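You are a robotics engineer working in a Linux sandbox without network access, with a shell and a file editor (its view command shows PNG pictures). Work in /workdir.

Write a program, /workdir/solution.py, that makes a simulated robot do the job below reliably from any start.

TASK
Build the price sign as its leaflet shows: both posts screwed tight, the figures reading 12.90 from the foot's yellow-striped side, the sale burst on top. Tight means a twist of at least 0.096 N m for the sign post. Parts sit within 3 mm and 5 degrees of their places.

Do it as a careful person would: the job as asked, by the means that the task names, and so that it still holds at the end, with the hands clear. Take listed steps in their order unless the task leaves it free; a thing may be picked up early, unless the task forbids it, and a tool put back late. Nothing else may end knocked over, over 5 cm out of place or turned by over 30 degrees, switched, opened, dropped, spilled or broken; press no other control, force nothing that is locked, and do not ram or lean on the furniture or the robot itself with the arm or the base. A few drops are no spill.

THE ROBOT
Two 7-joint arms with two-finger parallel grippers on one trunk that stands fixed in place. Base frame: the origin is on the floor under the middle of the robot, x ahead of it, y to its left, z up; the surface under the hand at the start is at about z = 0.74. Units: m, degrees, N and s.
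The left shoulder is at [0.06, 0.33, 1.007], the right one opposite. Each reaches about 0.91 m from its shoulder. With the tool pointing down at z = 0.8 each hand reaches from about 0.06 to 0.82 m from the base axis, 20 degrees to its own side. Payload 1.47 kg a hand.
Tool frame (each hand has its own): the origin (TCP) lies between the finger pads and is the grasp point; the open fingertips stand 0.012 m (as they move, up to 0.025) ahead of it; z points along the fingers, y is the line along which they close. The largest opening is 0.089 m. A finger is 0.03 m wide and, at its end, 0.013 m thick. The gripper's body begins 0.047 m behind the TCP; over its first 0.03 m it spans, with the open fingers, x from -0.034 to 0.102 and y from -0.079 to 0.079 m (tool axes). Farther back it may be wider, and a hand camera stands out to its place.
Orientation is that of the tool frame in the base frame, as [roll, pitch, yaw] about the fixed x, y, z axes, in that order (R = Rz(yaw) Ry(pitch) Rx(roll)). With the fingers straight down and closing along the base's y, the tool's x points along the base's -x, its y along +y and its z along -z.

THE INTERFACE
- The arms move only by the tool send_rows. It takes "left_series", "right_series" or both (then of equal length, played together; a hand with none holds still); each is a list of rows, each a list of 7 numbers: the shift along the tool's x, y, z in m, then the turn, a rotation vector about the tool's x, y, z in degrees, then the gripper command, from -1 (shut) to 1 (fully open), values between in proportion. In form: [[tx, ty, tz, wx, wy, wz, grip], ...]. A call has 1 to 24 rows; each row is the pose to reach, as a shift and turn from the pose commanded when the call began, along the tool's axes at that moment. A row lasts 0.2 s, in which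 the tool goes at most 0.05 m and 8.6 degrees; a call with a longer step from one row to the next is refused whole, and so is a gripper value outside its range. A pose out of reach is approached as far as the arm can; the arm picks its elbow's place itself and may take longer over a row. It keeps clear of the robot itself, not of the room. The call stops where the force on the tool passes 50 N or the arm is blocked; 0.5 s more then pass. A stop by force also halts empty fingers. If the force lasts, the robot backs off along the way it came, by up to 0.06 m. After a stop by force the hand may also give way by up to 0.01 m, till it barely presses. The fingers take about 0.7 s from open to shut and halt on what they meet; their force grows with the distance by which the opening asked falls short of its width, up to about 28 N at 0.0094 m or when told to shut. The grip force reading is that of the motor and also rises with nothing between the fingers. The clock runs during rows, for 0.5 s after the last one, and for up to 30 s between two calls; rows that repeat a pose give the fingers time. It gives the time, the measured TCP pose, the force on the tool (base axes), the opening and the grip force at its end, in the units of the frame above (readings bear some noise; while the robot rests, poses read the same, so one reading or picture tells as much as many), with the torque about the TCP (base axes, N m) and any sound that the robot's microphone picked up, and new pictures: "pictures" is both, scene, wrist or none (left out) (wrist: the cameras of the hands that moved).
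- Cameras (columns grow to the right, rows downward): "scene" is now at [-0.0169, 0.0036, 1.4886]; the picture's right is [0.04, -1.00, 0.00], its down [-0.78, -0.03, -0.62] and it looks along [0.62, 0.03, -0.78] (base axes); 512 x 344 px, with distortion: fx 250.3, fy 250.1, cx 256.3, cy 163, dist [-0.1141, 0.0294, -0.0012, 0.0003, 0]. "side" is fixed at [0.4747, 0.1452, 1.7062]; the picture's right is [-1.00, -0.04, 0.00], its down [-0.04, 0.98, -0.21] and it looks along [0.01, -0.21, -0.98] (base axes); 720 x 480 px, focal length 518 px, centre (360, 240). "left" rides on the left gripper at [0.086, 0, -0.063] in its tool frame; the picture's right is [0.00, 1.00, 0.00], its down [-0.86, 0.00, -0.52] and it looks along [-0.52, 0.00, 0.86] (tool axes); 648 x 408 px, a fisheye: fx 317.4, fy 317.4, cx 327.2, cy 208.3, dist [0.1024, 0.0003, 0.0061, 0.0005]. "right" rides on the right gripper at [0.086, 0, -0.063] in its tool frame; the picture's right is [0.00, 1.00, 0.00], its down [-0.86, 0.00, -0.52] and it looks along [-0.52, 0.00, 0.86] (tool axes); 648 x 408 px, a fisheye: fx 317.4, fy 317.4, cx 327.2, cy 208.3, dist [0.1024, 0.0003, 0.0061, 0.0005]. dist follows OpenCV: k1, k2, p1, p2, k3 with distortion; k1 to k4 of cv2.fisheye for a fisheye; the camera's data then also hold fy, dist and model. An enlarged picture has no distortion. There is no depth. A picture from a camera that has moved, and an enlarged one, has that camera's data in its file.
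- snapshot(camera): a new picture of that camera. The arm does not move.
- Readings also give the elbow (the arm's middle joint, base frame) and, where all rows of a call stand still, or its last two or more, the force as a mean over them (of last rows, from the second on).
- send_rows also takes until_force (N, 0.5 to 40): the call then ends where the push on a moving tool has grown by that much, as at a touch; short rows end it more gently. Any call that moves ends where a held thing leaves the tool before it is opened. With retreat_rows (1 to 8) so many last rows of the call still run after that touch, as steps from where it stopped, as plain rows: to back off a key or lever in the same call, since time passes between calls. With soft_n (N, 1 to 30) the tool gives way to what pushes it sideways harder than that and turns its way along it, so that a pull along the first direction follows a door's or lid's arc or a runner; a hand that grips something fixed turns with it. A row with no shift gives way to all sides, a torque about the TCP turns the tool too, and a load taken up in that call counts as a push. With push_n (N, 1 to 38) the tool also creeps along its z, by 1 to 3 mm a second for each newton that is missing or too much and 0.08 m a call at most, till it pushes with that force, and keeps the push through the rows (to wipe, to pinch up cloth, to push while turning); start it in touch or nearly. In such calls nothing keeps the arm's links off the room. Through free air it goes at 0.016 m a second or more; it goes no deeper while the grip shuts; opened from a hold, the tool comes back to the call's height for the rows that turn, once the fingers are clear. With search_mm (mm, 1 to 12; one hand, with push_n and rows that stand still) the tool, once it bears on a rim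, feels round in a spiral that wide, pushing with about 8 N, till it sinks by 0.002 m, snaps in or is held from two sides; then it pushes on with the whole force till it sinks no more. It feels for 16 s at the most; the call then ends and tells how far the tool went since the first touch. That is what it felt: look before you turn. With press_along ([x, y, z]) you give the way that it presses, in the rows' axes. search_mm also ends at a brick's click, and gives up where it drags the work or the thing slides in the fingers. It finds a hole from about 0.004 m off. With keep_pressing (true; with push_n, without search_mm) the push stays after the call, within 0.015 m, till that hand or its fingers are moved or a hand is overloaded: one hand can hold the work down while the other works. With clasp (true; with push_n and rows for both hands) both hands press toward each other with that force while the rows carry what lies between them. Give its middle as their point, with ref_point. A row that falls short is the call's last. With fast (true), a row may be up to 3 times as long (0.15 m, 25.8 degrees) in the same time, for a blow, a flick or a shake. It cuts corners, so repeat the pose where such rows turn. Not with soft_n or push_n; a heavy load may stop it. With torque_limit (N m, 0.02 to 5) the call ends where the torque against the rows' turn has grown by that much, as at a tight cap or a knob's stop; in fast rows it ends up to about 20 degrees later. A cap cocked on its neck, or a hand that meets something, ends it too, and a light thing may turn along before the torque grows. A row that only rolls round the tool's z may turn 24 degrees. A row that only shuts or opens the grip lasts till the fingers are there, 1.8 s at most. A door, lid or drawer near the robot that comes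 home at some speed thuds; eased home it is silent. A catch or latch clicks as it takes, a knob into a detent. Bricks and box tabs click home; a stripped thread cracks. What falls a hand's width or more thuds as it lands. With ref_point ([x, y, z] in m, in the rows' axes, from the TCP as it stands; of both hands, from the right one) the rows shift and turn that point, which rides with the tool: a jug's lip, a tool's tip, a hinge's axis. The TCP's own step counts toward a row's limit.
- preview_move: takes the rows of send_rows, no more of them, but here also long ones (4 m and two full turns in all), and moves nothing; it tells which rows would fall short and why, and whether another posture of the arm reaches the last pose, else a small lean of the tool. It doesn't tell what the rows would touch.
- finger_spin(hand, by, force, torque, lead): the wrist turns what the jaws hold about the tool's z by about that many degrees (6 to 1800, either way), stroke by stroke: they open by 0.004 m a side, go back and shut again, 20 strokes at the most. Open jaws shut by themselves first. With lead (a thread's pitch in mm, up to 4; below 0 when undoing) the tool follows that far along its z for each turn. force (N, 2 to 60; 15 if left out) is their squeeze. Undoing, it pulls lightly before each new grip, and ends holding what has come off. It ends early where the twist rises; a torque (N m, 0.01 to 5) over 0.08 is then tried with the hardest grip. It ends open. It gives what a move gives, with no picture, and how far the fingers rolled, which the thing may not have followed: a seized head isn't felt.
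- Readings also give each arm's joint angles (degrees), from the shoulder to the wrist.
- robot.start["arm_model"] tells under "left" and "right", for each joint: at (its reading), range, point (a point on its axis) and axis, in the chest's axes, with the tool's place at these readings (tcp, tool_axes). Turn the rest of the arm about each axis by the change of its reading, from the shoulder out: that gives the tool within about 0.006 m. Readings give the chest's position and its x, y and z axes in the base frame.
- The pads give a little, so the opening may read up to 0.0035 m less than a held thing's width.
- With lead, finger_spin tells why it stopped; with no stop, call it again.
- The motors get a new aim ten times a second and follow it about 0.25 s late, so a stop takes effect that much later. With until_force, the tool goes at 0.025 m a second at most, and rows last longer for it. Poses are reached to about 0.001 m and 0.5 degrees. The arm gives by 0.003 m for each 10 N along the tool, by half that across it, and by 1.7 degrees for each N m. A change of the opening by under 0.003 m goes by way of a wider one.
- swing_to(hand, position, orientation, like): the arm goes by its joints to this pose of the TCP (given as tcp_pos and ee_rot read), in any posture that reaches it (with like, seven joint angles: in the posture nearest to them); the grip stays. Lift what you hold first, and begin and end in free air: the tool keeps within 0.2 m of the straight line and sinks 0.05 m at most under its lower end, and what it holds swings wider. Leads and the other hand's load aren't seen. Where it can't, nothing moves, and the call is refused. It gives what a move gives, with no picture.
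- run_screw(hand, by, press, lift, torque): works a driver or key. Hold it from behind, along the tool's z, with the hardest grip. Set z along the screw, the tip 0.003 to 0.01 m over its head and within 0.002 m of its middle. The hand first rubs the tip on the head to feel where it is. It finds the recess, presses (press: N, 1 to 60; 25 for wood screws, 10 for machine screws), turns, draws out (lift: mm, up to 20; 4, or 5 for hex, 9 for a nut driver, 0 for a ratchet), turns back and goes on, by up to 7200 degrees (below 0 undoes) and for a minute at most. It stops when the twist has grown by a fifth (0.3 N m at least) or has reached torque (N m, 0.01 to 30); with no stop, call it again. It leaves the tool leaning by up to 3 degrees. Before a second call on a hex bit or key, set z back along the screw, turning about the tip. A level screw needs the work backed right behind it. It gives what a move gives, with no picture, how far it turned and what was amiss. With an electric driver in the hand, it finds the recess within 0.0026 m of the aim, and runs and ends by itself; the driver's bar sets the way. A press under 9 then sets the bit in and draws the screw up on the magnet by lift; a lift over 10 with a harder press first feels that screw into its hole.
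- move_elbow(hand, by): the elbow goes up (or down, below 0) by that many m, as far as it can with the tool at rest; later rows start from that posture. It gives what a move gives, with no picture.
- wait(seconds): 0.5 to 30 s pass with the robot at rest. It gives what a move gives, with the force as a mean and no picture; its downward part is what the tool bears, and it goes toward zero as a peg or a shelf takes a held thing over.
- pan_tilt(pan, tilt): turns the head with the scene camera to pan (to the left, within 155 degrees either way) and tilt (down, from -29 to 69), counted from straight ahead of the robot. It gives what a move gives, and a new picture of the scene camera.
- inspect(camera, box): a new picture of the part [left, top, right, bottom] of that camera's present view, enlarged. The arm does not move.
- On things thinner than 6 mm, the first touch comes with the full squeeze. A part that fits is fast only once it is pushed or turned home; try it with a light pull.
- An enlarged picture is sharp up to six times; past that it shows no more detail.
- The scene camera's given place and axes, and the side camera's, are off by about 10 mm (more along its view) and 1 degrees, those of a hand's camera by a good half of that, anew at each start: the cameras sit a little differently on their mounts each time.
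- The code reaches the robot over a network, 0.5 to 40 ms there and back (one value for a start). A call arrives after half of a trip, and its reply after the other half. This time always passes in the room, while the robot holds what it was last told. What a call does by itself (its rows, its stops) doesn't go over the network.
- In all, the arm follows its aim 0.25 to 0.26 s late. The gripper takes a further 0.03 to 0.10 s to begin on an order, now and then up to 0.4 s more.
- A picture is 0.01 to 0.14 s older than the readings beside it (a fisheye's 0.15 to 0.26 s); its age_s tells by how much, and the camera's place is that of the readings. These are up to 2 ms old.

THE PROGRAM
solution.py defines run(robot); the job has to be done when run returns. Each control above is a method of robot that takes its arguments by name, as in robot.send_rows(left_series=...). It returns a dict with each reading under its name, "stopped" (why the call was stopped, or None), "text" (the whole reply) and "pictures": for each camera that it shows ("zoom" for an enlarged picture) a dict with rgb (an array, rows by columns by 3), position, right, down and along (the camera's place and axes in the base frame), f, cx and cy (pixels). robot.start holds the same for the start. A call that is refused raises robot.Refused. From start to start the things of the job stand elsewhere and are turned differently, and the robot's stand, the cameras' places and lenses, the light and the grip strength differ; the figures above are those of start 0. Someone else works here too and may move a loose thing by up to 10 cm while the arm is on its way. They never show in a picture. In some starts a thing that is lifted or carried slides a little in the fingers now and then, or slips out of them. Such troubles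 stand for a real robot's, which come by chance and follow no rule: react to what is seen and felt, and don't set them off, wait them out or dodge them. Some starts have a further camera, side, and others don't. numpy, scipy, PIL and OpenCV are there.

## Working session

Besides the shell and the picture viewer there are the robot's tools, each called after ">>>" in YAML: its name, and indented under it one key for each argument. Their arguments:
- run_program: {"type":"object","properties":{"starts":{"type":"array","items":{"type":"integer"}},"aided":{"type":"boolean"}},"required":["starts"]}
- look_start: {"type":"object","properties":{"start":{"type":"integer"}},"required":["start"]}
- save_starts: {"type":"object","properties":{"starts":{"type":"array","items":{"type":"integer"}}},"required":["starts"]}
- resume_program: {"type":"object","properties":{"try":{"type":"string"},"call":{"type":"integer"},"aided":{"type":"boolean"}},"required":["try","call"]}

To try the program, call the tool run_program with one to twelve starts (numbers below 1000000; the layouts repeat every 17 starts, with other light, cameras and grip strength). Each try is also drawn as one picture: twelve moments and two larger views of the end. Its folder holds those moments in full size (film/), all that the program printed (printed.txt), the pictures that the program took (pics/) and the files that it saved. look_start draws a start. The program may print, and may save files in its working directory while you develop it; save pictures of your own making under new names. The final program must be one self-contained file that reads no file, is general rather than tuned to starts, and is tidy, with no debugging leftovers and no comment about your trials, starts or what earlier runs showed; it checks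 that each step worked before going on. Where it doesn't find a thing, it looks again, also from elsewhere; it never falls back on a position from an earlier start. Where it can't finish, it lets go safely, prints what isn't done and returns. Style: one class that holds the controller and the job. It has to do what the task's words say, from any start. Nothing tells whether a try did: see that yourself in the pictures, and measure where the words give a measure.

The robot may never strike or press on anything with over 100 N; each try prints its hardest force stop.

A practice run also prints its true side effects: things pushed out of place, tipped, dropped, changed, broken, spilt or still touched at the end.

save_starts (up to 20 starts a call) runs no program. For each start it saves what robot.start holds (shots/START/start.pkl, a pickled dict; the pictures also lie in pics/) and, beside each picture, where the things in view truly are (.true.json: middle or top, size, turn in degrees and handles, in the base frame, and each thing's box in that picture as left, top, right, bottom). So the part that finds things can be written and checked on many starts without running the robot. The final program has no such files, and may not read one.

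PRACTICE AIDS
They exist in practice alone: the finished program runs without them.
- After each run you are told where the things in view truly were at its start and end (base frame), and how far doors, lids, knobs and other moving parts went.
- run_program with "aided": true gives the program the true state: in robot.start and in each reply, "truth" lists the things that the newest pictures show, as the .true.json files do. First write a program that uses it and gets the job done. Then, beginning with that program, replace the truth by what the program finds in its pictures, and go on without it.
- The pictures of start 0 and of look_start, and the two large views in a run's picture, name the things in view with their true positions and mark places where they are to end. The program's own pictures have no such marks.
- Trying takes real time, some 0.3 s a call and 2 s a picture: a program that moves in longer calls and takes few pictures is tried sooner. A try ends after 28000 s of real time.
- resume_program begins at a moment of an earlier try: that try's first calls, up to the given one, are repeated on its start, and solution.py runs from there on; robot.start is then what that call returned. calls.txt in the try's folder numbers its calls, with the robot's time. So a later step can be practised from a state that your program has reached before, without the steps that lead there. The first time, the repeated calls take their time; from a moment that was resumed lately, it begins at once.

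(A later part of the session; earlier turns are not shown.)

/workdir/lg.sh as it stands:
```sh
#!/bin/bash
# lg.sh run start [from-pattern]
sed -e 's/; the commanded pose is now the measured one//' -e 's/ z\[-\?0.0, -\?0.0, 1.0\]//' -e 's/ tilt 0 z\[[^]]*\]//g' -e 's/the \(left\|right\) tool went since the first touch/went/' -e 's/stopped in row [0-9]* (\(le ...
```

>>> run_program:
  starts: [38,39,41,43,45,50,4,8]
  aided: true

```text
start 38: the program ran to its end; ended at 1050 s after 544 calls; force stops 0; side effects: none; picture: runs/018_start38/film.png
truly, at the start (base frame, m): sign foot middle [0.709, 0.167, 0.754], turned -37.0 degrees; figure rail middle [0.699, -0.025, 0.759], turned -67.0 degrees; figure one tile middle [0.554, -0.007, 0.776], turned -45.0 degrees; figure two tile middle [0.696, -0.149, 0.776], turned -45.0 degrees; figure nine tile middle [0.506, 0.04, 0.776], turned -45.0 degrees; figure zero tile middle [0.601, -0.054, 0.776], turned -45.0 degrees; sale burst middle [0.855, -0.029, 0.812], turned -45.0 degrees; sign post middle [0.542, 0.21, 0.789], turned -45.0 degrees; sign post middle [0.599, 0.267, 0.789], turned -45.0 degrees; figure five tile middle [0.459, 0.088, 0.776], turned -45.0 degrees; figure seven tile middle [0.648, -0.102, 0.776], turned -45.0 degrees
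truly, at the end (base frame, m): sign foot middle [0.657, 0.1, 0.754], turned 10.0 degrees; figure rail middle [0.657, 0.1, 0.847], turned 10.0 degrees; figure one tile middle [0.58, 0.088, 0.87], turned 10.0 degrees; figure two tile middle [0.623, 0.095, 0.87], turned 10.0 degrees; figure nine tile middle [0.691, 0.107, 0.87], turned 10.0 degrees; figure zero tile middle [0.734, 0.114, 0.87], turned 10.0 degrees; sale burst middle [0.877, -0.008, 0.765], turned -45.0 degrees; sign post middle [0.716, 0.11, 0.799], turned -48.0 degrees; sign post middle [0.598, 0.091, 0.799], turned 110.0 degrees
truly, parts that move: pink tray left inner wall turns from 90 (shut) to 0 (open) degrees: 0 at the start, 0 to 0 on the way, 0 at the end; pink tray left wall top turns from 90 (shut) to 0 (open) degrees: 0 at the start, 0 to 0 on the way, 0 at the end; pink tray left front ear turns from 90 (shut) to 0 (open) degrees: 0 at the start, 0 to 0 on the way, 0 at the end; pink tray left outer wall turns from 90 (shut) to 0 (open) degrees: 0 at the start, 0 to 0 on the way, 0 at the end; pink tray left back ear turns from 90 (shut) to 0 (open) degrees: 0 at the start, 0 to 0 on the way, 0 at the end
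Not done, because the burst cannot be brought to its place. Still to be fitted: burst.

start 39: the program ran to its end; ended at 1485 s after 823 calls; force stops 0; side effects: none; picture: runs/018_start39/film.png
truly, at the start (base frame, m): sign foot middle [0.633, 0.057, 0.754], turned 105.0 degrees; figure rail middle [0.537, -0.015, 0.759], turned 136.0 degrees; figure one tile middle [0.483, -0.078, 0.776], turned -45.0 degrees; figure two tile middle [0.625, -0.22, 0.776], turned -45.0 degrees; figure nine tile middle [0.436, -0.03, 0.776], turned -45.0 degrees; figure zero tile middle [0.53, -0.125, 0.776], turned -45.0 degrees; sale burst middle [0.784, -0.099, 0.812], turned -45.0 degrees; sign post middle [0.472, 0.139, 0.789], turned -45.0 degrees; sign post middle [0.528, 0.196, 0.789], turned -45.0 degrees; figure seven tile middle [0.578, -0.172, 0.776], turned -45.0 degrees; figure five tile middle [0.388, 0.017, 0.776], turned -45.0 degrees
truly, at the end (base frame, m): sign foot middle [0.633, 0.057, 0.754], turned 105.0 degrees; figure rail middle [0.632, 0.057, 0.847], turned -75.0 degrees; figure one tile middle [0.653, -0.018, 0.87], turned 106.0 degrees; figure two tile middle [0.642, 0.024, 0.87], turned 105.0 degrees; figure nine tile middle [0.624, 0.09, 0.87], turned 106.0 degrees; figure zero tile middle [0.612, 0.132, 0.87], turned 105.0 degrees; sale burst middle [0.632, 0.057, 0.907], turned -75.0 degrees; sign post middle [0.648, -0.001, 0.799], turned 174.0 degrees; sign post middle [0.617, 0.115, 0.799], turned 58.0 degrees
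truly, parts that move: pink tray left inner wall turns from 90 (shut) to 0 (open) degrees: 0 at the start, 0 to 0 on the way, 0 at the end; pink tray left wall top turns from 90 (shut) to 0 (open) degrees: 0 at the start, 0 to 0 on the way, 0 at the end; pink tray left front ear turns from 90 (shut) to 0 (open) degrees: 0 at the start, 0 to 0 on the way, 0 at the end; pink tray left outer wall turns from 90 (shut) to 0 (open) degrees: 0 at the start, 0 to 0 on the way, 0 at the end; pink tray left back ear turns from 90 (shut) to 0 (open) degrees: 0 at the start, 0 to 0 on the way, 0 at the end
The sign is built.

start 41: the program ran to its end; ended at 2547 s after 1519 calls; force stops 25, the hardest at 89 N; side effects: none; picture: runs/018_start41/film.png
truly, at the start (base frame, m): sign foot middle [0.676, 0.051, 0.754], turned -60.0 degrees; figure rail middle [0.551, -0.017, 0.759], turned -57.0 degrees; figure one tile middle [0.483, -0.078, 0.776], turned -45.0 degrees; figure two tile middle [0.625, -0.22, 0.776], turned -45.0 degrees; figure nine tile middle [0.436, -0.03, 0.776], turned -45.0 degrees; figure zero tile middle [0.53, -0.125, 0.776], turned -45.0 degrees; sale burst middle [0.784, -0.099, 0.812], turned -45.0 degrees; sign post middle [0.472, 0.139, 0.789], turned -45.0 degrees; sign post middle [0.528, 0.196, 0.789], turned -45.0 degrees; figure seven tile middle [0.578, -0.172, 0.776], turned -45.0 degrees; figure five tile middle [0.388, 0.017, 0.776], turned -45.0 degrees
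truly, at the end (base frame, m): sign foot middle [0.646, 0.095, 0.754], turned -59.0 degrees; figure rail middle [0.551, -0.017, 0.759], turned -57.0 degrees; figure one tile middle [0.483, -0.078, 0.776], turned -45.0 degrees; figure two tile middle [0.625, -0.22, 0.776], turned -45.0 degrees; figure nine tile middle [0.436, -0.03, 0.776], turned -45.0 degrees; figure zero tile middle [0.53, -0.125, 0.776], turned -45.0 degrees; sale burst middle [0.784, -0.099, 0.812], turned -45.0 degrees; sign post middle [0.615, 0.146, 0.799], turned 65.0 degrees; sign post middle [0.654, 0.096, 0.798], turned 130.0 degrees
truly, parts that move: pink tray left inner wall turns from 90 (shut) to 0 (open) degrees: 0 at the start, 0 to 0 on the way, 0 at the end; pink tray left wall top turns from 90 (shut) to 0 (open) degrees: 0 at the start, 0 to 0 on the way, 0 at the end; pink tray left front ear turns from 90 (shut) to 0 (open) degrees: 0 at the start, 0 to 0 on the way, 0 at the end; pink tray left outer wall turns from 90 (shut) to 0 (open) degrees: 0 at the start, 0 to 0 on the way, 0 at the end; pink tray left back ear turns from 90 (shut) to 0 (open) degrees: 0 at the start, 0 to 0 on the way, 0 at the end
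Not done, because the left hand did not get there. Still to be fitted: post, rail, tile 1, tile 2, tile 9, tile 0, burst.

start 43: the program ran to its end; ended at 1868 s after 1402 calls; force stops 0; side effects: none; picture: runs/018_start43/film.png
truly, at the start (base frame, m): sign foot middle [0.52, 0.064, 0.754], turned 54.0 degrees; figure rail middle [0.708, -0.154, 0.759], turned -41.0 degrees; figure one tile middle [0.483, -0.078, 0.776], turned -45.0 degrees; figure two tile middle [0.625, -0.22, 0.776], turned -45.0 degrees; figure nine tile middle [0.436, -0.03, 0.776], turned -45.0 degrees; figure zero tile middle [0.53, -0.125, 0.776], turned -45.0 degrees; sale burst middle [0.784, -0.099, 0.812], turned -45.0 degrees; sign post middle [0.472, 0.139, 0.789], turned -45.0 degrees; sign post middle [0.528, 0.196, 0.789], turned -45.0 degrees; figure five tile middle [0.388, 0.017, 0.776], turned -45.0 degrees; figure seven tile middle [0.578, -0.172, 0.776], turned -45.0 degrees; price sign leaflet middle [0.753, 0.186, 0.873], turned -52.0 degrees
truly, at the end (base frame, m): sign foot middle [0.52, 0.063, 0.754], turned 54.0 degrees; figure rail middle [0.708, -0.154, 0.759], turned -41.0 degrees; figure one tile middle [0.483, -0.078, 0.776], turned -45.0 degrees; figure two tile middle [0.625, -0.22, 0.776], turned -45.0 degrees; figure nine tile middle [0.436, -0.03, 0.776], turned -45.0 degrees; figure zero tile middle [0.53, -0.125, 0.776], turned -45.0 degrees; sale burst middle [0.784, -0.099, 0.812], turned -45.0 degrees; sign post middle [0.485, 0.014, 0.799], turned -89.0 degrees; sign post middle [0.528, 0.196, 0.789], turned -45.0 degrees
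truly, parts that move: pink tray left inner wall turns from 90 (shut) to 0 (open) degrees: 0 at the start, 0 to 0 on the way, 0 at the end; pink tray left wall top turns from 90 (shut) to 0 (open) degrees: 0 at the start, 0 to 0 on the way, 0 at the end; pink tray left outer wall turns from 90 (shut) to 0 (open) degrees: 0 at the start, 0 to 0 on the way, 0 at the end; pink tray left front ear turns from 90 (shut) to 0 (open) degrees: 0 at the start, 0 to 0 on the way, 0 at the end; pink tray left back ear turns from 90 (shut) to 0 (open) degrees: 0 at the start, 0 to 0 on the way, 0 at the end
Not done, because the left hand did not get there. Still to be fitted: post, rail, tile 1, tile 2, tile 9, tile 0, burst.

start 45: the program ran to its end; ended at 559 s after 246 calls; force stops 0; side effects: none; picture: runs/018_start45/film.png
truly, at the start (base frame, m): sign foot middle [0.689, 0.127, 0.754], turned 142.0 degrees; figure rail middle [0.645, 0.013, 0.759], turned 125.0 degrees; figure one tile middle [0.518, -0.042, 0.776], turned -45.0 degrees; figure two tile middle [0.661, -0.184, 0.776], turned -45.0 degrees; figure nine tile middle [0.471, 0.005, 0.776], turned -45.0 degrees; figure zero tile middle [0.566, -0.09, 0.776], turned -45.0 degrees; sale burst middle [0.82, -0.064, 0.812], turned -45.0 degrees; sign post middle [0.507, 0.175, 0.789], turned -45.0 degrees; sign post middle [0.564, 0.231, 0.789], turned -45.0 degrees; figure five tile middle [0.424, 0.052, 0.776], turned -45.0 degrees; figure seven tile middle [0.613, -0.137, 0.776], turned -45.0 degrees
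truly, at the end (base frame, m): sign foot middle [0.65, 0.11, 0.754], turned 117.0 degrees; figure rail middle [0.532, 0.091, 0.751], turned 143.0 degrees; figure one tile middle [0.518, -0.042, 0.776], turned -45.0 degrees; figure two tile middle [0.661, -0.184, 0.776], turned -45.0 degrees; figure nine tile middle [0.471, 0.005, 0.776], turned -45.0 degrees; figure zero tile middle [0.566, -0.09, 0.776], turned -45.0 degrees; sale burst middle [0.82, -0.064, 0.812], turned -45.0 degrees; sign post middle [0.677, 0.057, 0.799], turned 65.0 degrees; sign post middle [0.623, 0.164, 0.799], turned 35.0 degrees
truly, parts that move: pink tray left inner wall turns from 90 (shut) to 0 (open) degrees: 0 at the start, 0 to 0 on the way, 0 at the end; pink tray left wall top turns from 90 (shut) to 0 (open) degrees: 0 at the start, 0 to 0 on the way, 0 at the end; pink tray left front ear turns from 90 (shut) to 0 (open) degrees: 0 at the start, 0 to 0 on the way, 0 at the end; pink tray left outer wall turns from 90 (shut) to 0 (open) degrees: 0 at the start, 0 to 0 on the way, 0 at the end; pink tray left back ear turns from 90 (shut) to 0 (open) degrees: 0 at the start, 0 to 0 on the way, 0 at the end
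Not done, because the rail cannot be brought to its place. Still to be fitted: rail, tile 1, tile 2, tile 9, tile 0, burst.

start 50: the program ran to its end; ended at 714 s after 357 calls; force stops 0; side effects: sg foot on the floor; sg post0 on the floor; sg post1 on the floor; picture: runs/018_start50/film.png
truly, at the start (base frame, m): sign foot middle [0.712, 0.024, 0.754], turned -35.0 degrees; figure rail middle [0.632, -0.061, 0.759], turned -53.0 degrees; figure one tile middle [0.518, -0.113, 0.776], turned -45.0 degrees; figure two tile middle [0.66, -0.255, 0.776], turned -45.0 degrees; figure nine tile middle [0.471, -0.066, 0.776], turned -45.0 degrees; figure zero tile middle [0.566, -0.16, 0.776], turned -45.0 degrees; sale burst middle [0.82, -0.135, 0.812], turned -45.0 degrees; sign post middle [0.507, 0.104, 0.789], turned -45.0 degrees; sign post middle [0.564, 0.161, 0.789], turned -45.0 degrees; figure five tile middle [0.424, -0.018, 0.776], turned -45.0 degrees; figure seven tile middle [0.613, -0.208, 0.776], turned -45.0 degrees
truly, at the end (base frame, m): sign foot middle [-0.037, 0.546, 0.041], turned -37.0 degrees; figure rail middle [0.46, -0.14, 0.759], turned 135.0 degrees; figure one tile middle [0.518, -0.113, 0.776], turned -45.0 degrees; figure two tile middle [0.66, -0.255, 0.776], turned -45.0 degrees; figure nine tile middle [0.471, -0.066, 0.776], turned -45.0 degrees; figure zero tile middle [0.566, -0.16, 0.776], turned -45.0 degrees; sale burst middle [0.82, -0.135, 0.812], turned -45.0 degrees; sign post middle [-0.109, 0.55, 0.022], turned 150.0 degrees; sign post middle [-0.013, 0.478, 0.022], turned 57.0 degrees
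truly, parts that move: pink tray left inner wall turns from 90 (shut) to 0 (open) degrees: 0 at the start, 0 to 0 on the way, 0 at the end; pink tray left wall top turns from 90 (shut) to 0 (open) degrees: 0 at the start, 0 to 0 on the way, 0 at the end; pink tray left front ear turns from 90 (shut) to 0 (open) degrees: 0 at the start, 0 to 0 on the way, 0 at the end; pink tray left outer wall turns from 90 (shut) to 0 (open) degrees: 0 at the start, 0 to 0 on the way, 0 at the end; pink tray left back ear turns from 90 (shut) to 0 (open) degrees: 0 at the start, 0 to 0 on the way, 0 at the end; pink tray front wall turns from 90 (shut) to 0 (open) degrees: 0 at the start, 0 to 0 on the way, 0 at the end
Not done, because the foot cannot be found. Still to be fitted: post, rail, tile 1, tile 2, tile 9, tile 0, burst.

start 4: the program ran to its end; ended at 940 s after 515 calls; force stops 0; side effects: none; picture: runs/018_start4/film.png
truly, at the start (base frame, m): sign foot middle [0.709, 0.167, 0.754], turned -37.0 degrees; figure rail middle [0.699, -0.025, 0.759], turned -67.0 degrees; figure one tile middle [0.554, -0.007, 0.776], turned -45.0 degrees; figure two tile middle [0.696, -0.149, 0.776], turned -45.0 degrees; figure nine tile middle [0.506, 0.04, 0.776], turned -45.0 degrees; figure zero tile middle [0.601, -0.054, 0.776], turned -45.0 degrees; sale burst middle [0.855, -0.029, 0.812], turned -45.0 degrees; sign post middle [0.542, 0.21, 0.789], turned -45.0 degrees; sign post middle [0.599, 0.267, 0.789], turned -45.0 degrees; figure five tile middle [0.459, 0.088, 0.776], turned -45.0 degrees; figure seven tile middle [0.648, -0.102, 0.776], turned -45.0 degrees
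truly, at the end (base frame, m): sign foot middle [0.656, 0.099, 0.754], turned 10.0 degrees; figure rail middle [0.656, 0.098, 0.847], turned 10.0 degrees; figure one tile middle [0.579, 0.084, 0.87], turned 10.0 degrees; figure two tile middle [0.623, 0.092, 0.87], turned 10.0 degrees; figure nine tile middle [0.69, 0.104, 0.87], turned 10.0 degrees; figure zero tile middle [0.733, 0.112, 0.87], turned 10.0 degrees; sale burst middle [0.656, 0.1, 0.907], turned 10.0 degrees; sign post middle [0.715, 0.11, 0.799], turned -72.0 degrees; sign post middle [0.597, 0.088, 0.799], turned -41.0 degrees
truly, parts that move: pink tray left inner wall turns from 90 (shut) to 0 (open) degrees: 0 at the start, 0 to 0 on the way, 0 at the end; pink tray left wall top turns from 90 (shut) to 0 (open) degrees: 0 at the start, 0 to 0 on the way, 0 at the end; pink tray left front ear turns from 90 (shut) to 0 (open) degrees: 0 at the start, 0 to 0 on the way, 0 at the end; pink tray left outer wall turns from 90 (shut) to 0 (open) degrees: 0 at the start, 0 to 0 on the way, 0 at the end; pink tray left back ear turns from 90 (shut) to 0 (open) degrees: 0 at the start, 0 to 0 on the way, 0 at the end
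Not done, because the tile cannot be brought to its place. Still to be fitted: tile 0.

start 8: the program ran to its end; ended at 2288 s after 1458 calls; force stops 0; side effects: none; picture: runs/018_start8/film.png
truly, at the start (base frame, m): sign foot middle [0.654, 0.106, 0.754], turned -41.0 degrees; figure rail middle [0.767, -0.195, 0.759], turned -134.0 degrees; figure one tile middle [0.518, -0.042, 0.776], turned -45.0 degrees; figure two tile middle [0.661, -0.184, 0.776], turned -45.0 degrees; figure nine tile middle [0.471, 0.005, 0.776], turned -45.0 degrees; figure zero tile middle [0.566, -0.09, 0.776], turned -45.0 degrees; sale burst middle [0.82, -0.064, 0.812], turned -45.0 degrees; sign post middle [0.507, 0.175, 0.789], turned -45.0 degrees; sign post middle [0.564, 0.231, 0.789], turned -45.0 degrees; figure seven tile middle [0.613, -0.137, 0.776], turned -45.0 degrees; figure five tile middle [0.424, 0.052, 0.776], turned -45.0 degrees
truly, at the end (base frame, m): sign foot middle [0.654, 0.106, 0.754], turned -41.0 degrees; figure rail middle [0.767, -0.195, 0.759], turned -134.0 degrees; figure one tile middle [0.518, -0.042, 0.776], turned -45.0 degrees; figure two tile middle [0.661, -0.184, 0.776], turned -45.0 degrees; figure nine tile middle [0.471, 0.005, 0.776], turned -45.0 degrees; figure zero tile middle [0.566, -0.09, 0.776], turned -45.0 degrees; sale burst middle [0.82, -0.064, 0.812], turned -45.0 degrees; sign post middle [0.507, 0.175, 0.789], turned -45.0 degrees; sign post middle [0.564, 0.231, 0.789], turned -45.0 degrees
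truly, parts that move: pink tray left inner wall turns from 90 (shut) to 0 (open) degrees: 0 at the start, 0 to 0 on the way, 0 at the end; pink tray left wall top turns from 90 (shut) to 0 (open) degrees: 0 at the start, 0 to 0 on the way, 0 at the end; pink tray left front ear turns from 90 (shut) to 0 (open) degrees: 0 at the start, 0 to 0 on the way, 0 at the end; pink tray left outer wall turns from 90 (shut) to 0 (open) degrees: 0 at the start, 0 to 0 on the way, 0 at the end; pink tray left back ear turns from 90 (shut) to 0 (open) degrees: 0 at the start, 0 to 0 on the way, 0 at the end; pink tray front wall turns from 90 (shut) to 0 (open) degrees: 0 at the start, 0 to 0 on the way, 0 at the end
Not done, because row 1 steps farther than a row can; nothing moved. Still to be fitted: post, post, rail, tile 1, tile 2, tile 9, tile 0, burst.
```

```bash
cd /workdir && echo == 8; ./lg.sh 18 8 | head -40; echo == 43; ./lg.sh 18 43 | sed -n 12,60p
```

```text
== 8
6 c6 [2] spot leaflet [796.4 132.8 740. ] yaw -38.2 z[-0.0, -0.45, 0.89] 
6 c6 [3] spot row of tiles [562. -80. 740.] yaw -46.0 
6 c6 [3] spot foot [670. 92. 740.] yaw -41.7 | err [21.3 0.2 0.5] -0.7 <<<<<
6 c6 [4] spot rail [ 786. -210.4 740. ] yaw -135.6 | err [-2.8 24.3 0.5] -1.6 <<<<<
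6 c6 [4] spot burst in its stand [841.2 -76. 740. ] yaw 135.0 
6 c6 [4] spot pair of posts [499.6 124.8 740. ] yaw 60.0 
43 c27 [10] cal 1 right 7 [ 4.5 4. -1.4] [-0.12, -0.01, -0.19] [0.99, 0.88, 0.96] | err [ 0.4 -0. 0.5] 0.3 | err [-0.2 1.1 0.5] -0.5
86 c50 [17] cal 2 left 7 [ 0.8 0.5 -14.1] [0.15, 0.25, 0.03] [0.99, 0.94, 0.87] | err [0.4 0.1 0.5] 0.2 | err [-0.2 -0.6 0.5] 0.2
86 c50 [18] spot leaflet [780.4 144.8 740. ] yaw -38.2 z[-0.0, -0.45, 0.89] 
86 c50 [19] spot burst in its stand [822. -62.4 740. ] yaw 135.0 
86 c50 [19] spot pair of posts [488.4 138.4 740. ] yaw 60.0 
105 c59 [21] exam 3 pair of posts l True 3 share 0.47 [470.7 158.3 740. ] yaw 24.3 
120 c65 [22] exam 4 burst in its stand l True 2 share 0.87 [818.1 -66.3 740. ] yaw 135.0 z[0.0, 0.04, 1.0] 
125 c70 [43] rack {'0': (3, 0.91), '1': (2, 0.96), '2': (5, 0.89), '5': (0, 0.89), '7': (4, 0.92), '9': (1, 0.88)} head [-5.1 0.3 -5.6] [-0.6 -0.5 0.4]
158 c79 [48] exam 5 post l False 3 share 0.01 [434.3 141.8 748. ] yaw 24.3 | err [-79.9 -0.3 0.5] 0.0 <<<<<
178 c92 [52] exam 6 post l False 3 share 0.00 [124.9 329.7 750. ] yaw -127.5 z[-1.0, 0.0, 0.0] | err [-407.4 121.8 -39. ] 0.0 <<<<<
178 c93 [52] ! REFUSED swing_to it found no way there; nothing moved
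185 c95 [52] ! REFUSED send_rows row 1 steps farther than a row can; nothing moved
185 c95 [52] MISHAP row 1 steps farther than a row can; nothing moved
197 c103 [53] exam 7 foot l True 2 share 0.93 [654.1 105.7 740. ] yaw -40.8 | err [ 0.3 -0.2 0.5] 0.2
215 c116 [58] exam 8 post l False 3 share 0.00 [124.9 329.7 750. ] yaw -127.5 z[-1.0, 0.0, 0.0] | err [-407.4 121.8 -39. ] 0.0 <<<<<
215 c117 [58] ! REFUSED swing_to it found no way there; nothing moved
222 c119 [58] ! REFUSED send_rows row 1 steps farther than a row can; nothing moved
222 c119 [58] MISHAP row 1 steps farther than a row can; nothing moved
234 c127 [59] exam 9 foot l True 2 share 0.97 [654.3 105.9 740. ] yaw -40.8 | err [0.3 0.1 0.5] 0.2
252 c140 [63] exam 10 post l False 3 share 0.00 [124.9 329.7 750. ] yaw -127.5 z[-1.0, 0.0, 0.0] | err [-407.4 121.8 -39. ] 0.0 <<<<<
252 c141 [63] ! REFUSED swing_to it found no way there; nothing moved
259 c143 [63] ! REFUSED send_rows row 1 steps farther than a row can; nothing moved
259 c143 [63] MISHAP row 1 steps farther than a row can; nothing moved
271 c151 [65] exam 11 foot l True 2 share 0.97 [654.3 105.9 740. ] yaw -40.8 | err [0.3 0.1 0.5] 0.2
289 c164 [69] exam 12 post l False 3 share 0.00 [124.9 329.7 750. ] yaw -127.5 z[-1.0, 0.0, 0.0] | err [-407.4 121.8 -39. ] 0.0 <<<<<
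289 c165 [70] ! REFUSED swing_to it found no way there; nothing moved
296 c167 [70] ! REFUSED send_rows row 1 steps farther than a row can; nothing moved
296 c167 [70] MISHAP row 1 steps farther than a row can; nothing moved
308 c175 [71] exam 13 foot l True 2 share 0.98 [654.1 105.7 740. ] yaw -40.8 | err [ 0.3 -0.1 0.5] 0.2
326 c188 [74] exam 14 post l False 3 share 0.00 [124.9 329.7 750. ] yaw -127.5 z[-1.0, 0.0, 0.0] | err [-407.4 121.8 -39. ] 0.0 <<<<<
326 c189 [75] ! REFUSED swing_to it found no way there; nothing moved
333 c191 [75] ! REFUSED send_rows row 1 steps farther than a row can; nothing moved
333 c191 [75] MISHAP row 1 steps farther than a row can; nothing moved
345 c199 [76] exam 15 foot l True 2 share 0.97 [654.1 105.5 740. ] yaw -40.8 | err [ 0.4 -0.3 0.5] 0.2
== 43
90 c59 [20] exam 3 pair of posts l False 3 share 0.38 [451.6 104.8 740. ] yaw 60.0 
101 c70 [22] ! REFUSED swing_to it found no way there; nothing moved
105 c71 [22] MISHAP the left hand did not get there
112 c77 [23] spot leaflet [681.2 122.4 740. ] yaw -49.2 z[-0.0, -0.45, 0.89] 
112 c77 [23] spot row of tiles [ 510. -102.4 740. ] yaw -46.0 
112 c77 [24] spot foot [518.8 64. 740. ] yaw 56.2 | err [-0.7 1. 0.5] 2.2
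112 c77 [24] spot rail [ 707.6 -153.6 740. ] yaw -43.2 | err [-0.6 0. 0.5] -2.2
112 c77 [25] spot burst in its stand [788.4 -98.4 740. ] yaw 135.0 
112 c77 [25] spot pair of posts [115.6 251.2 740. ] yaw -7.5 
142 c98 [32] cal 4 right 7 [-3.6 4.6 -4.8] [-0.25, 0.53, -0.25] [0.98, 0.94, 0.97] | err [-0.2 -0.9 0.5] -0.3 | err [0.2 0.2 0.5] 0.0
177 c121 [37] cal 5 left 7 [1.2 2.2 3.2] [0.0, 0.42, -0.15] [0.98, 0.98, 0.96] | err [-0.1 -0.7 0.5] -0.3 | err [0. 0.1 0.5] -0.1
177 c121 [39] spot leaflet [680.4 124.8 740. ] yaw -49.2 z[-0.0, -0.45, 0.89] 
177 c121 [39] spot burst in its stand [788.4 -98.4 740. ] yaw 135.0 
177 c121 [39] spot pair of posts [115.6 251.2 740. ] yaw -7.5 
186 c125 [40] ! REFUSED swing_to it found no way there; nothing moved
190 c126 [40] MISHAP the left hand did not get there
198 c132 [41] spot leaflet [680.4 124.8 740. ] yaw -49.2 z[-0.0, -0.45, 0.89] 
198 c132 [41] spot row of tiles [ 512.4 -102.4 740. ] yaw -46.0 
198 c132 [42] spot foot [520.4 65.6 740. ] yaw 56.2 | err [1.6 0.6 0.5] 2.2
198 c132 [42] spot rail [ 708.4 -152.8 740. ] yaw -43.2 | err [-0.5 1.1 0.5] -2.2
198 c132 [42] spot burst in its stand [788.4 -98.4 740. ] yaw 135.0 
198 c132 [43] spot pair of posts [115.6 251.2 740. ] yaw -7.5 
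228 c153 [49] cal 6 right 7 [-3.9 4.9 -4.6] [-0.21, 0.57, -0.17] [0.98, 0.95, 0.98] | err [-0.4 -1. 0.5] -0.4 | err [-0. -0.1 0.5] -0.2
263 c176 [55] cal 7 left 7 [1. 2.4 3.2] [0.07, 0.47, -0.13] [0.98, 0.98, 0.96] | err [ 0. -0.7 0.5] -0.2 | err [0.1 0.4 0.5] -0.1
263 c176 [56] spot leaflet [680.4 124.8 740. ] yaw -49.2 z[-0.0, -0.45, 0.89] 
263 c176 [56] spot burst in its stand [790. -98.4 740. ] yaw 135.0 
263 c176 [56] spot pair of posts [484.4 102.4 740. ] yaw 112.5 
280 c185 [58] exam 8 pair of posts l True 3 share 0.48 [499.8 110.8 740. ] yaw -45.6 
291 c191 [59] exam 9 burst in its stand l True 2 share 0.97 [ 782.4 -101.7 740. ] yaw 135.0 z[-0.0, 0.04, 1.0] 
298 c196 [77] rack {'0': (3, 0.92), '1': (2, 0.95), '2': (5, 0.86), '5': (0, 0.9), '7': (4, 0.92), '9': (1, 0.89)} head [-2.5 -2.4 -5.3] [-0.2 0.4 0.2]
325 c202 [79] exam 10 post r True 2 share 0.86 [471.6 139.3 748. ] yaw -45.6 | err [-0.5 -0.1 0.5] 0.0
325 c202 [80] TAKE post right cost -0.0 final firm lean 0
350 c220 [80] conf 11 foot None share 0.97 moved 2.0 0.1 | err [-1.9 -1.2 0.5] -0.4
358 c227 [80] touch 27.5 above aim
358 c227 [80] lower post True off [-0.6 0.5 2.5]
451 c241 [82] exam 12 post r True 2 share 0.94 [484.7 14.3 757. ] yaw 53.6 | err [ 0.1 0.4 -0.5] 0.0
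451 c241 [82] PLACED post
467 c252 [86] exam 13 post l False 3 share 0.05 [527.7 82.2 748. ] yaw -45.6 | err [-18.8 78.2 -9.5] 0.0 <<<<<
483 c263 [89] ! REFUSED swing_to it found no way there; nothing moved
486 c264 [89] MISHAP the left hand did not get there
497 c273 [90] exam 14 foot l True 2 share 0.99 [519.9 62. 740. ] yaw 53.9 | err [-0.9 -0.5 0.5] -0.1
508 c284 [91] ! REFUSED swing_to it found no way there; nothing moved
511 c285 [91] MISHAP the left hand did not get there
522 c294 [93] exam 15 foot l True 2 share 0.98 [520. 62.5 740. ] yaw 53.9 | err [-0.4 -0.3 0.5] -0.1
534 c305 [94] ! REFUSED swing_to it found no way there; nothing moved
536 c306 [94] MISHAP the left hand did not get there
548 c315 [95] exam 16 foot l True 2 share 0.99 [520.1 62.1 740. ] yaw 54.0 | err [-0.6 -0.6 0.5] -0.0
559 c326 [97] ! REFUSED swing_to it found no way there; nothing moved
562 c327 [97] MISHAP the left hand did not get there
```

```bash
cd /workdir && echo == 50; ./lg.sh 18 50 | sed -n 14,80p; echo == 41; ./lg.sh 18 41 | sed -n 14,70p
```

```text
== 50
112 c67 [38] rack {'0': (2, 0.93), '1': (3, 0.94), '2': (0, 0.75), '5': (5, 0.91), '7': (1, 0.95), '9': (4, 0.9)} head [-1.6 -5.2 9.1] [ 0.3 0.3 -0.6]
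112 c67 [50] PULL inf 0.7693504717548427 ('left', array([-116.9, -67.5, 0. ]), np.True_, np.float64(7.9))
152 c73 [53] exam 5 rail r True 2 share 0.94 [632.1 -60.7 740. ] yaw -53.1 | err [-0.2 0.2 0.5] -0.1
152 c73 [55] TAKE rail right cost 5.6 rest [ 460. -140. 740.] yaw 135.0 firm lean 12
158 c77 [55] conf 6 rail None share 0.95 moved 0.6 0.1 | err [0.4 0.3 0.5] 0.0
177 c91 [57] gauge 7 rail True share 0.94 [-0. 0. -1.2] [ 0. 0. -0.] | err [ 0.4 -0.1 -1.8] -0.1
185 c97 [57] touch 23.2 above aim
185 c97 [57] lower rail True off [-0.1 0.5 -1.8]
188 c99 [66] PULL inf 0.7693504717548427 ('left', array([-116.9, -67.5, 0. ]), np.False_, np.float64(6.4))
205 c105 [66] conf 8 foot None share 0.99 moved 0.5 0.0 | err [-0.3 -1.3 0.5] -0.5
230 c123 [68] exam 9 foot l True 2 share 0.98 [613.5 -7.1 740. ] yaw -0.9 | err [-0.5 -0.1 0.5] 0.1
238 c129 [70] exam 10 post l True 2 share 0.61 [506.4 104.2 748. ] yaw 45.1 | err [-0.3 0.6 0.5] 0.0
238 c129 [70] TAKE post left cost -0.0 final firm lean 0
260 c145 [71] conf 11 foot None share 0.98 moved 0.4 0.2 | err [-0.3 -0.4 0.5] 0.2
267 c151 [71] touch 36.6 above aim
268 c152 [71] touch 36.6 above aim
268 c153 [71] ! send_rows ['went: [0.0006, 0.0035, -0.0082]', ': it sank and bears again, or is held from two sides']
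274 c153 [71] lower post True off [-1.7 -1.9 3.4]
354 c166 [72] exam 12 post l True 2 share 0.80 [553.5 -4.6 757. ] yaw -0.8 | err [ 0.5 0.4 -0.5] 0.0
354 c166 [72] PLACED post
362 c172 [75] exam 13 post l True 2 share 0.67 [563.4 159.6 748. ] yaw 45.1 | err [-1.4 -0.6 0.5] 0.0
362 c172 [76] TAKE post left cost 0.4 final firm lean 0
382 c187 [76] conf 14 foot None share 0.97 moved 1.5 0.4 | err [ 0.2 -0.1 0.5] -0.2
387 c191 [76] touch 10.8 above aim
388 c192 [76] touch 50.8 above aim
388 c193 [76] ! send_rows ['went: [-0.0013, 0.0008, -0.0005]']
405 c193 [76] lower post False off [-1.2 0.6 25.3]
408 c197 [76] conf 15 foot None share 0.98 moved 2.3 0.3 | err [ 0.1 0.3 -0.5] 0.5
412 c201 [76] touch 28.6 above aim
414 c202 [77] touch 68.6 above aim
414 c203 [77] ! send_rows ['went: [-0.0018, 0.0081, 0.0018]']
430 c203 [77] lower post False off [-2.3 9.9 45.3]
430 c204 [77] ! send_rows [': the held thing left the tool']
432 c204 [77] MISHAP the post slipped out of the fingers
445 c213 [78] exam 16 foot l True 2 share 0.96 [632. 3.7 740. ] yaw 2.9 | err [-0.1 -0.3 0.5] -0.1
465 c226 [82] exam 17 post l True 3 share 0.79 [691.9 7.4 761. ] yaw 2.9 | err [-0.1 0.5 0.5] 0.0
552 c243 [85] ! send_rows [': the held thing left the tool']
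571 c253 [88] exam 18 post l True 3 share 0.53 [625.3 -17.6 756. ] yaw 15.0 | err [-0.6 0.6 -1.5] 0.0
571 c253 [89] TAKE post left cost 1.2 final firm lean 0
594 c269 [89] conf 19 foot the foot is not where it was share 0.01 moved 0.0 0.0 | err [-99.9 -33.2 -23.5] -40.1 tilt 14 z[0.737, 0.819] <<<<<
594 c269 [89] MISHAP the foot is not where it was
607 c279 [93] exam 20 foot l False 3 share 0.03 [632. 3.7 740. ] yaw 2.9 | err [ 7.6 90.5 -52.5] 68.9 tilt 34 z[0.738, 0.876] <<<<<
607 c280 [93] ! swing_to ['heard: thud, thud', 'stopped (left hand): the held thing left the tool']
613 c280 [93] MISHAP the post slipped out of the fingers
636 c300 [99] exam 21 foot l False 3 share 0.00 [632. 3.7 740. ] yaw 2.9 | err [ 640.4 -575.7 713.5] 39.9 tilt 117 z[-0.005, 0.088] <<<<<
714 c357 [109] END ['post', 'rail', 'tile1', 'tile2', 'tile9', 'tile0', 'burst']
== 41
112 c67 [41] rack {'0': (3, 0.92), '1': (2, 0.96), '2': (5, 0.86), '5': (0, 0.94), '7': (4, 0.94), '9': (1, 0.91)} head [-1.5 -3.8 4.1] [ 0.1 0.4 -0.2]
112 c67 [58] PULL inf 0.7248852081246863 ('left', array([-30., 52., 0.]), np.False_, np.float64(3.1))
147 c71 [59] conf 5 foot None share 0.98 moved 0.2 0.0 | err [ 0.7 -0.4 0.5] 0.1
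172 c88 [60] exam 6 foot l True 2 share 0.96 [646.8 94.8 740. ] yaw -58.8 | err [ 0.1 -0.3 0.5] 0.2
179 c94 [62] exam 7 post l True 2 share 0.61 [471.1 138.6 748. ] yaw 44.7 | err [-0.9 0.3 0.5] 0.0
179 c94 [62] TAKE post left cost -0.0 final firm lean 0
199 c108 [63] conf 8 foot None share 0.98 moved 1.1 0.0 | err [-0.5 -1.2 0.5] 0.3
207 c114 [63] touch 28.9 above aim
207 c114 [63] lower post True off [-0.7 -0.8 3.9]
291 c127 [64] exam 9 post l True 2 share 0.76 [615.3 146.4 757. ] yaw -58.7 | err [-0.1 0.5 -0.5] 0.0
291 c127 [64] PLACED post
298 c133 [66] exam 10 post l True 2 share 0.65 [527.7 195.1 748. ] yaw 44.7 | err [-0.8 -0.4 0.5] 0.0
298 c133 [67] TAKE post left cost 0.0 final firm lean 0
318 c148 [67] ! swing_to ['heard: thud', 'stopped (left hand): the held thing left the tool']
323 c148 [67] MISHAP the post slipped out of the fingers
337 c158 [69] exam 11 foot l True 2 share 0.95 [646.2 94.8 740. ] yaw -58.6 | err [0.3 0. 0.5] 0.4
357 c171 [73] exam 12 post l False 3 share 0.20 [171.6 141.5 750. ] yaw -90.0 z[-1.0, 0.0, 0.0] | err [-443.4 -46. -49. ] 0.0 <<<<<
357 c172 [74] ! REFUSED swing_to it found no way there; nothing moved
364 c173 [74] MISHAP the left hand did not get there
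380 c182 [75] exam 13 foot l True 2 share 0.97 [646. 94.9 740. ] yaw -58.5 | err [0.1 0. 0.5] 0.5
398 c195 [79] exam 14 post l False 3 share 0.19 [171.6 141.5 750. ] yaw -90.0 z[-1.0, 0.0, 0.0] | err [-443.4 -46. -49. ] 0.0 <<<<<
398 c196 [79] ! REFUSED swing_to it found no way there; nothing moved
404 c197 [79] MISHAP the left hand did not get there
421 c206 [81] exam 15 foot l True 2 share 0.96 [646.1 94.9 740. ] yaw -58.6 | err [0.2 0. 0.5] 0.4
439 c219 [85] exam 16 post l False 3 share 0.19 [171.6 141.5 750. ] yaw -90.0 z[-1.0, 0.0, 0.0] | err [-443.4 -46. -49. ] 0.0 <<<<<
439 c220 [86] ! REFUSED swing_to it found no way there; nothing moved
443 c221 [86] MISHAP the left hand did not get there
461 c230 [87] exam 17 foot l True 2 share 0.96 [645.9 95.2 740. ] yaw -58.6 | err [-0.2 0.1 0.5] 0.4
479 c243 [90] exam 18 post l False 3 share 0.19 [171.6 141.5 750. ] yaw -90.0 z[-1.0, 0.0, 0.0] | err [-443.4 -46. -49. ] 0.0 <<<<<
491 c249 [91] ! swing_to ['stops so far: 1, the hardest at 50 N', 'stopped (left hand): the force on the tool passed its limit at 50 N (the readings are from after the stop)']
492 c249 [91] MISHAP the left hand did not get there
492 c250 [91] ! send_rows ['stops so far: 1, the hardest at 50 N']
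493 c251 [91] ! send_rows ['stops so far: 1, the hardest at 50 N']
494 c252 [92] ! swing_to ['stops so far: 1, the hardest at 50 N']
496 c253 [92] ! send_rows ['stops so far: 1, the hardest at 50 N']
497 c254 [92] ! send_rows ['stops so far: 1, the hardest at 50 N']
498 c256 [92] ! swing_to ['stops so far: 1, the hardest at 50 N']
503 c257 [92] ! send_rows ['stops so far: 1, the hardest at 50 N']
504 c258 [92] exam 19 foot l True 2 share 0.97 [646.1 94.8 740. ] yaw -58.6 | err [ 0.2 -0. 0.5] 0.4
504 c259 [93] ! swing_to ['stops so far: 1, the hardest at 50 N']
507 c260 [93] ! send_rows ['stops so far: 1, the hardest at 50 N']
509 c263 [93] ! swing_to ['stops so far: 1, the hardest at 50 N']
512 c264 [93] ! send_rows ['stops so far: 1, the hardest at 50 N']
512 c266 [93] ! swing_to ['stops so far: 1, the hardest at 50 N']
515 c267 [93] ! send_rows ['stops so far: 1, the hardest at 50 N']
515 c269 [94] ! swing_to ['stops so far: 1, the hardest at 50 N']
521 c270 [94] ! send_rows ['stops so far: 1, the hardest at 50 N']
522 c271 [97] exam 20 post l False 3 share 0.19 [171.6 141.5 750. ] yaw -90.0 z[-1.0, 0.0, 0.0] | err [-443.4 -46. -49. ] 0.0 <<<<<
522 c272 [97] ! REFUSED swing_to it found no way there; nothing moved
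522 c273 [97] ! send_rows ['stops so far: 1, the hardest at 50 N']
528 c273 [97] MISHAP the left hand did not get there
528 c274 [97] ! send_rows ['stops so far: 1, the hardest at 50 N']
529 c275 [97] ! send_rows ['stops so far: 1, the hardest at 50 N']
530 c276 [97] ! swing_to ['stops so far: 1, the hardest at 50 N']
536 c277 [97] ! send_rows ['stops so far: 1, the hardest at 50 N']
537 c279 [98] ! swing_to ['stops so far: 1, the hardest at 50 N']
542 c280 [98] ! send_rows ['stops so far: 1, the hardest at 50 N']
```

```bash
cd /workdir && echo == 45; ./lg.sh 18 45 | sed -n 14,80p | grep -v "conf .* None"; echo == 4; ./lg.sh 18 4 | grep -n "tile0" ; echo == 38; ./lg.sh 18 38 | tail -32; echo == 39; ./lg.sh 18 39 | grep "MISHAP\|<<<<\|PLACED\|REFUSED"
```

```text
== 45
110 c67 [38] rack {'0': (3, 0.91), '1': (2, 0.94), '2': (5, 0.87), '5': (0, 0.89), '7': (4, 0.91), '9': (1, 0.91)} head [-1.5 -1.7 -4.9] [-0. 0.2 1.3]
110 c67 [54] PULL inf 0.7178384551681926 ('left', array([-65. , -37.5, 0. ]), np.True_, np.float64(5.1))
149 c73 [57] exam 5 rail l True 2 share 0.93 [644.7 13.4 740. ] yaw -55.5 | err [-0.5 0. 0.5] -0.5
149 c73 [59] TAKE rail left cost 5.3 rest [500. 80. 740.] yaw -45.0 firm lean 0
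174 c90 [61] gauge 7 rail True share 0.92 [-0.6 -0. -1.5] [-0. 0.5 -0. ] | err [ 0.5 0.2 -1.1] -0.1
184 c98 [61] touch 27.4 above aim
184 c98 [61] lower rail True off [0.1 0. 2.4]
187 c100 [72] PULL inf 0.7178384551681926 ('left', array([-65. , -37.5, 0. ]), np.False_, np.float64(3.6))
229 c118 [74] exam 9 foot l True 2 share 0.98 [650.3 110. 740. ] yaw 116.8 | err [-0.1 -0.3 0.5] -0.2
236 c124 [76] exam 10 post l True 2 share 0.81 [507.1 175.1 748. ] yaw 45.0 | err [ 0.1 -0. 0.5] 0.0
236 c124 [76] TAKE post left cost 0.0 final firm lean 0
265 c146 [77] touch 36.3 above aim
266 c147 [77] touch 29.6 above aim
266 c147 [77] lower post True off [0.3 0.5 4.6]
360 c161 [78] exam 12 post l True 2 share 0.95 [677.5 56.9 757. ] yaw 116.8 | err [-0.3 -0.4 -0.5] 0.0
360 c161 [78] PLACED post
371 c167 [80] exam 13 post l True 2 share 0.91 [564. 231.7 748. ] yaw 45.0 | err [0.5 0.5 0.5] 0.0
371 c167 [81] TAKE post left cost 0.0 final firm lean 0
395 c186 [82] touch 36.4 above aim
397 c187 [82] touch 29.0 above aim
397 c187 [82] lower post True off [0.8 0.5 4. ]
482 c200 [83] exam 15 post l True 2 share 0.94 [623. 164.1 757. ] yaw 117.0 | err [ 0.1 -0. -0.5] 0.0
482 c200 [83] PLACED post
489 c206 [85] exam 16 rail l True 2 share 0.81 [499.9 81.8 740. ] yaw -44.6 | err [0.1 1.2 0.5] 0.4
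489 c206 [85] TAKE rail left cost 0.0 final firm lean 0
505 c219 [86] ! swing_to ['stopped (left hand): the held thing left the tool']
507 c219 [86] MISHAP the rail slipped out of the fingers
521 c229 [87] exam 18 foot l True 2 share 0.99 [650.6 110.5 740. ] yaw 117.0 | err [ 0.1 -0.7 0.5] 0.0
541 c242 [97] exam 19 rail l True 3 share 0.95 [520.1 75.7 750.8] yaw 143.1 z[-0.0, 1.0, -0.0] | err [-0.2 0.3 -0.2] 0.1 tilt 90 z[0.74, 0.762]
559 c246 [100] END ['rail', 'tile1', 'tile2', 'tile9', 'tile0', 'burst']
== 4
78:730 c377 [96] exam 36 tile0 l True 2 share 0.96 [600.8 -54.4 748. ] yaw -45.1 z[-0.0, -0.01, 1.0] | err [ 0.2 -0. -0. ] -0.1
79:730 c377 [96] TAKE tile0 left cost 0.2 final firm lean 12
82:747 c392 [97] gauge 39 tile0 True share 0.48 [-0. 0. 0.2] [0. 0. 0.] | err [-0.5 -0.2 1.3] -0.2
84:756 c398 [98] lower tile0 True off [-0.3 -0.5 0.4]
85:773 c408 [99] exam 40 tile0 l True 2 share 0.66 [733.3 113.6 842. ] yaw 10.4 z[-0.0, 0.03, 1.0] | err [ 0.4 -0.3 -0. ] 0.4 tilt 2 z[0.842, 0.898]
86:773 c408 [99] PLACED tile0
105:910 c497 [111] exam 51 tile0 l True 2 share 0.70 [727.6 114.7 843.7] yaw 11.7 z[-0.11, 0.06, 0.99] | err [-1.8 2. 1.5] 1.7 <<<<<
108:932 c511 [114] exam 53 tile0 l True 2 share 0.67 [731.5 117. 842.5] yaw 9.6 z[-0.01, 0.07, 1.0] | err [-0.3 3.1 0.4] -0.4 <<<<<
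109:940 c515 [115] END ['tile0']
== 38
789 c396 [98] lower tile0 True off [ 0.7 -0.7 5.2]
805 c405 [99] exam 40 tile0 l True 2 share 0.73 [734.6 112.6 842. ] yaw 9.3 z[-0.0, -0.01, 1.0] | err [-0.4 -0.2 0. ] 0.3
805 c405 [99] PLACED tile0
817 c411 [101] exam 41 burst l True 2 share 0.94 [853.5 -30.8 748. ] yaw 135.4 z[0.0, 0.04, 1.0] | err [-0.2 -0.3 0.4] 0.4 tilt 2 z[0.748, 0.877]
817 c411 [101] TAKE burst left cost 3.8 final firm lean 50
840 c427 [102] conf 42 foot None share 0.95 moved 0.5 0.0 | err [-0.6 -0.5 0.5] 0.4
840 c428 [102] conf 43 rail the rail is not where it was share 0.66 moved 0.0 0.0 | err [-0.8 -1.5 -0.5] 0.4
840 c428 [102] MISHAP the rail is not where it was
854 c437 [103] exam 44 foot l True 2 share 0.90 [657. 100.3 740. ] yaw 9.5 | err [0.1 0.2 0.5] 0.5
857 c439 [104] ! REFUSED swing_to it found no way there; nothing moved
863 c441 [104] MISHAP the left hand did not get there
866 c444 [104] ! swing_to ['heard: thud', 'stopped (left hand): the held thing left the tool']
870 c444 [104] MISHAP the burst slipped out of the fingers
887 c455 [106] exam 45 foot l True 2 share 0.97 [657.1 100.4 740. ] yaw 9.6 | err [0.1 0.4 0.5] -0.4
896 c461 [107] exam 46 rail l True 2 share 0.96 [657.3 100. 827. ] yaw 9.7 | err [ 0.3 -0. -0.5] -0.3
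896 c461 [107] PLACED rail
902 c467 [108] exam 47 tile1 l True 2 share 0.86 [580.5 87.5 842. ] yaw 9.7 z[-0.0, -0.05, 1.0] | err [ 0.4 0.9 -0. ] -0.3 tilt 3 z[0.842, 0.898]
902 c467 [108] PLACED tile1
911 c473 [109] exam 48 tile2 l True 2 share 0.93 [623.4 95.1 842. ] yaw 9.7 z[-0.0, -0.04, 1.0] | err [ 0.4 1.1 -0. ] -0.3 tilt 3 z[0.842, 0.898]
911 c473 [109] PLACED tile2
922 c479 [110] exam 49 tile9 l True 2 share 0.85 [690.7 105.3 842. ] yaw 9.7 z[-0.0, -0.06, 1.0] | err [-0.6 0.1 -0. ] -0.3 tilt 4 z[0.842, 0.898]
922 c479 [110] PLACED tile9
936 c485 [111] exam 50 tile0 l True 2 share 0.67 [734.2 112. 842. ] yaw 9.7 z[-0.0, -0.06, 1.0] | err [-0.2 -0.3 -0. ] -0.3 tilt 3 z[0.842, 0.898]
936 c485 [111] PLACED tile0
958 c499 [118] exam 51 burst l True 3 share 0.94 [481.9 96.1 743.2] yaw 153.7 z[-0.25, 0.96, 0.14] | err [ 0.2 -0.6 0.1] -0.3 tilt 82 z[0.728, 0.776]
968 c501 [120] TAKE burst right cost 17.3 rest [853.6 -30.4 748. ] yaw 135.4 side lean 70
993 c517 [123] gauge 52 burst True share 0.93 [ 0. -0.4 -0.3] [ 0. -0. 0.] | err [-0. -0.3 -0.5] -0.5
1006 c524 [123] touch 25.1 above aim
1006 c524 [123] lower burst True off [-0.5 0.1 0.1]
1008 c526 [123] ! send_rows ['heard: thud, thud']
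1037 c540 [130] exam 53 burst l True 3 share 0.98 [833.4 -50. 788. ] yaw 134.6 z[-0.01, 0.93, -0.36] | err [-0.6 0.2 -0.2] -0.4 tilt 111 z[0.74, 0.79]
1050 c544 [131] END ['burst']
== 39
6 c6 [4] spot foot [634. 66.4 740. ] yaw 106.1 | err [ 8.8 -3.6 0.5] 1.1 <<<<<
6 c6 [4] spot rail [539.6 -5.6 740. ] yaw -43.2 | err [-4.5 8.6 0.5] 0.8 <<<<<
242 c122 [49] MISHAP the post is not in its place
443 c203 [68] PLACED post
471 c224 [71] MISHAP the post slipped out of the fingers
527 c259 [80] ! REFUSED swing_to it found no way there; nothing moved
531 c260 [80] MISHAP the left hand did not get there
547 c269 [86] ! REFUSED swing_to it found no way there; nothing moved
557 c271 [86] MISHAP the left hand did not get there
572 c280 [92] ! REFUSED swing_to it found no way there; nothing moved
582 c282 [92] MISHAP the left hand did not get there
597 c291 [97] ! REFUSED swing_to it found no way there; nothing moved
605 c293 [97] MISHAP the left hand did not get there
620 c302 [102] ! REFUSED swing_to it found no way there; nothing moved
631 c304 [102] MISHAP the left hand did not get there
636 c307 [103] MISHAP the post slipped out of the fingers
672 c330 [109] exam 23 post l False 3 share 0.21 [483.7 94.7 750. ] yaw -165.0 z[-1.0, 0.0, 0.0] | err [2.6 0. 0. ] 0.0 tilt 90 z[0.737, 0.763] <<<<<
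683 c339 [113] exam 24 post l False 3 share 0.17 [409.9 74.1 750. ] yaw 15.0 z[-1.0, 0.0, 0.0] | err [9. 0.8 0. ] 0.0 tilt 90 z[0.737, 0.763] <<<<<
722 c362 [121] ! REFUSED swing_to it found no way there; nothing moved
726 c364 [121] MISHAP the right hand did not get there
795 c398 [130] MISHAP the post slipped out of the fingers
826 c420 [136] exam 29 post l False 3 share 0.21 [502.3 131.7 750. ] yaw -45.0 z[-1.0, 0.0, 0.0] | err [ 2.6 -0.6 0. ] 0.0 tilt 90 z[0.736, 0.763] <<<<<
838 c429 [141] exam 30 post l False 3 share 0.30 [555.3 78.7 750. ] yaw 135.0 z[-1.0, 0.0, 0.0] | err [-3. 5. 0.] 0.0 tilt 90 z[0.736, 0.763] <<<<<
850 c438 [146] exam 31 post l False 3 share 0.00 [467.6 114.4 740. ] yaw -22.5 | err [-61.1 -13. 31.5] 0.0 tilt 90 z[0.736, 0.763] <<<<<
864 c449 [150] exam 32 post l False 3 share 0.12 [558.5 79.9 750. ] yaw 135.0 z[-1.0, 0.0, 0.0] | err [0.2 6.2 0. ] 0.0 tilt 90 z[0.736, 0.763] <<<<<
876 c458 [155] exam 33 post l False 3 share 0.12 [559.3 79.1 750. ] yaw 135.0 z[-1.0, 0.0, 0.0] | err [1. 5.4 0. ] 0.0 tilt 90 z[0.736, 0.763] <<<<<
1053 c527 [170] PLACED post
1101 c562 [175] PLACED rail
1157 c603 [180] PLACED tile1
1215 c640 [186] PLACED tile2
1272 c683 [190] PLACED tile9
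1325 c721 [196] PLACED tile0
1364 c748 [199] gauge 66 burst True share 0.81 [ 0.2 -0. -16.4] [-0. -0. 0.] | err [1. 0.4 2.8] -0.5 <<<<<
1388 c764 [200] PLACED burst
1424 c782 [204] PLACED rail
1433 c789 [205] PLACED tile1
1441 c795 [206] PLACED tile2
1458 c805 [207] PLACED tile9
1473 c815 [208] PLACED tile0
1479 c821 [209] PLACED burst
```

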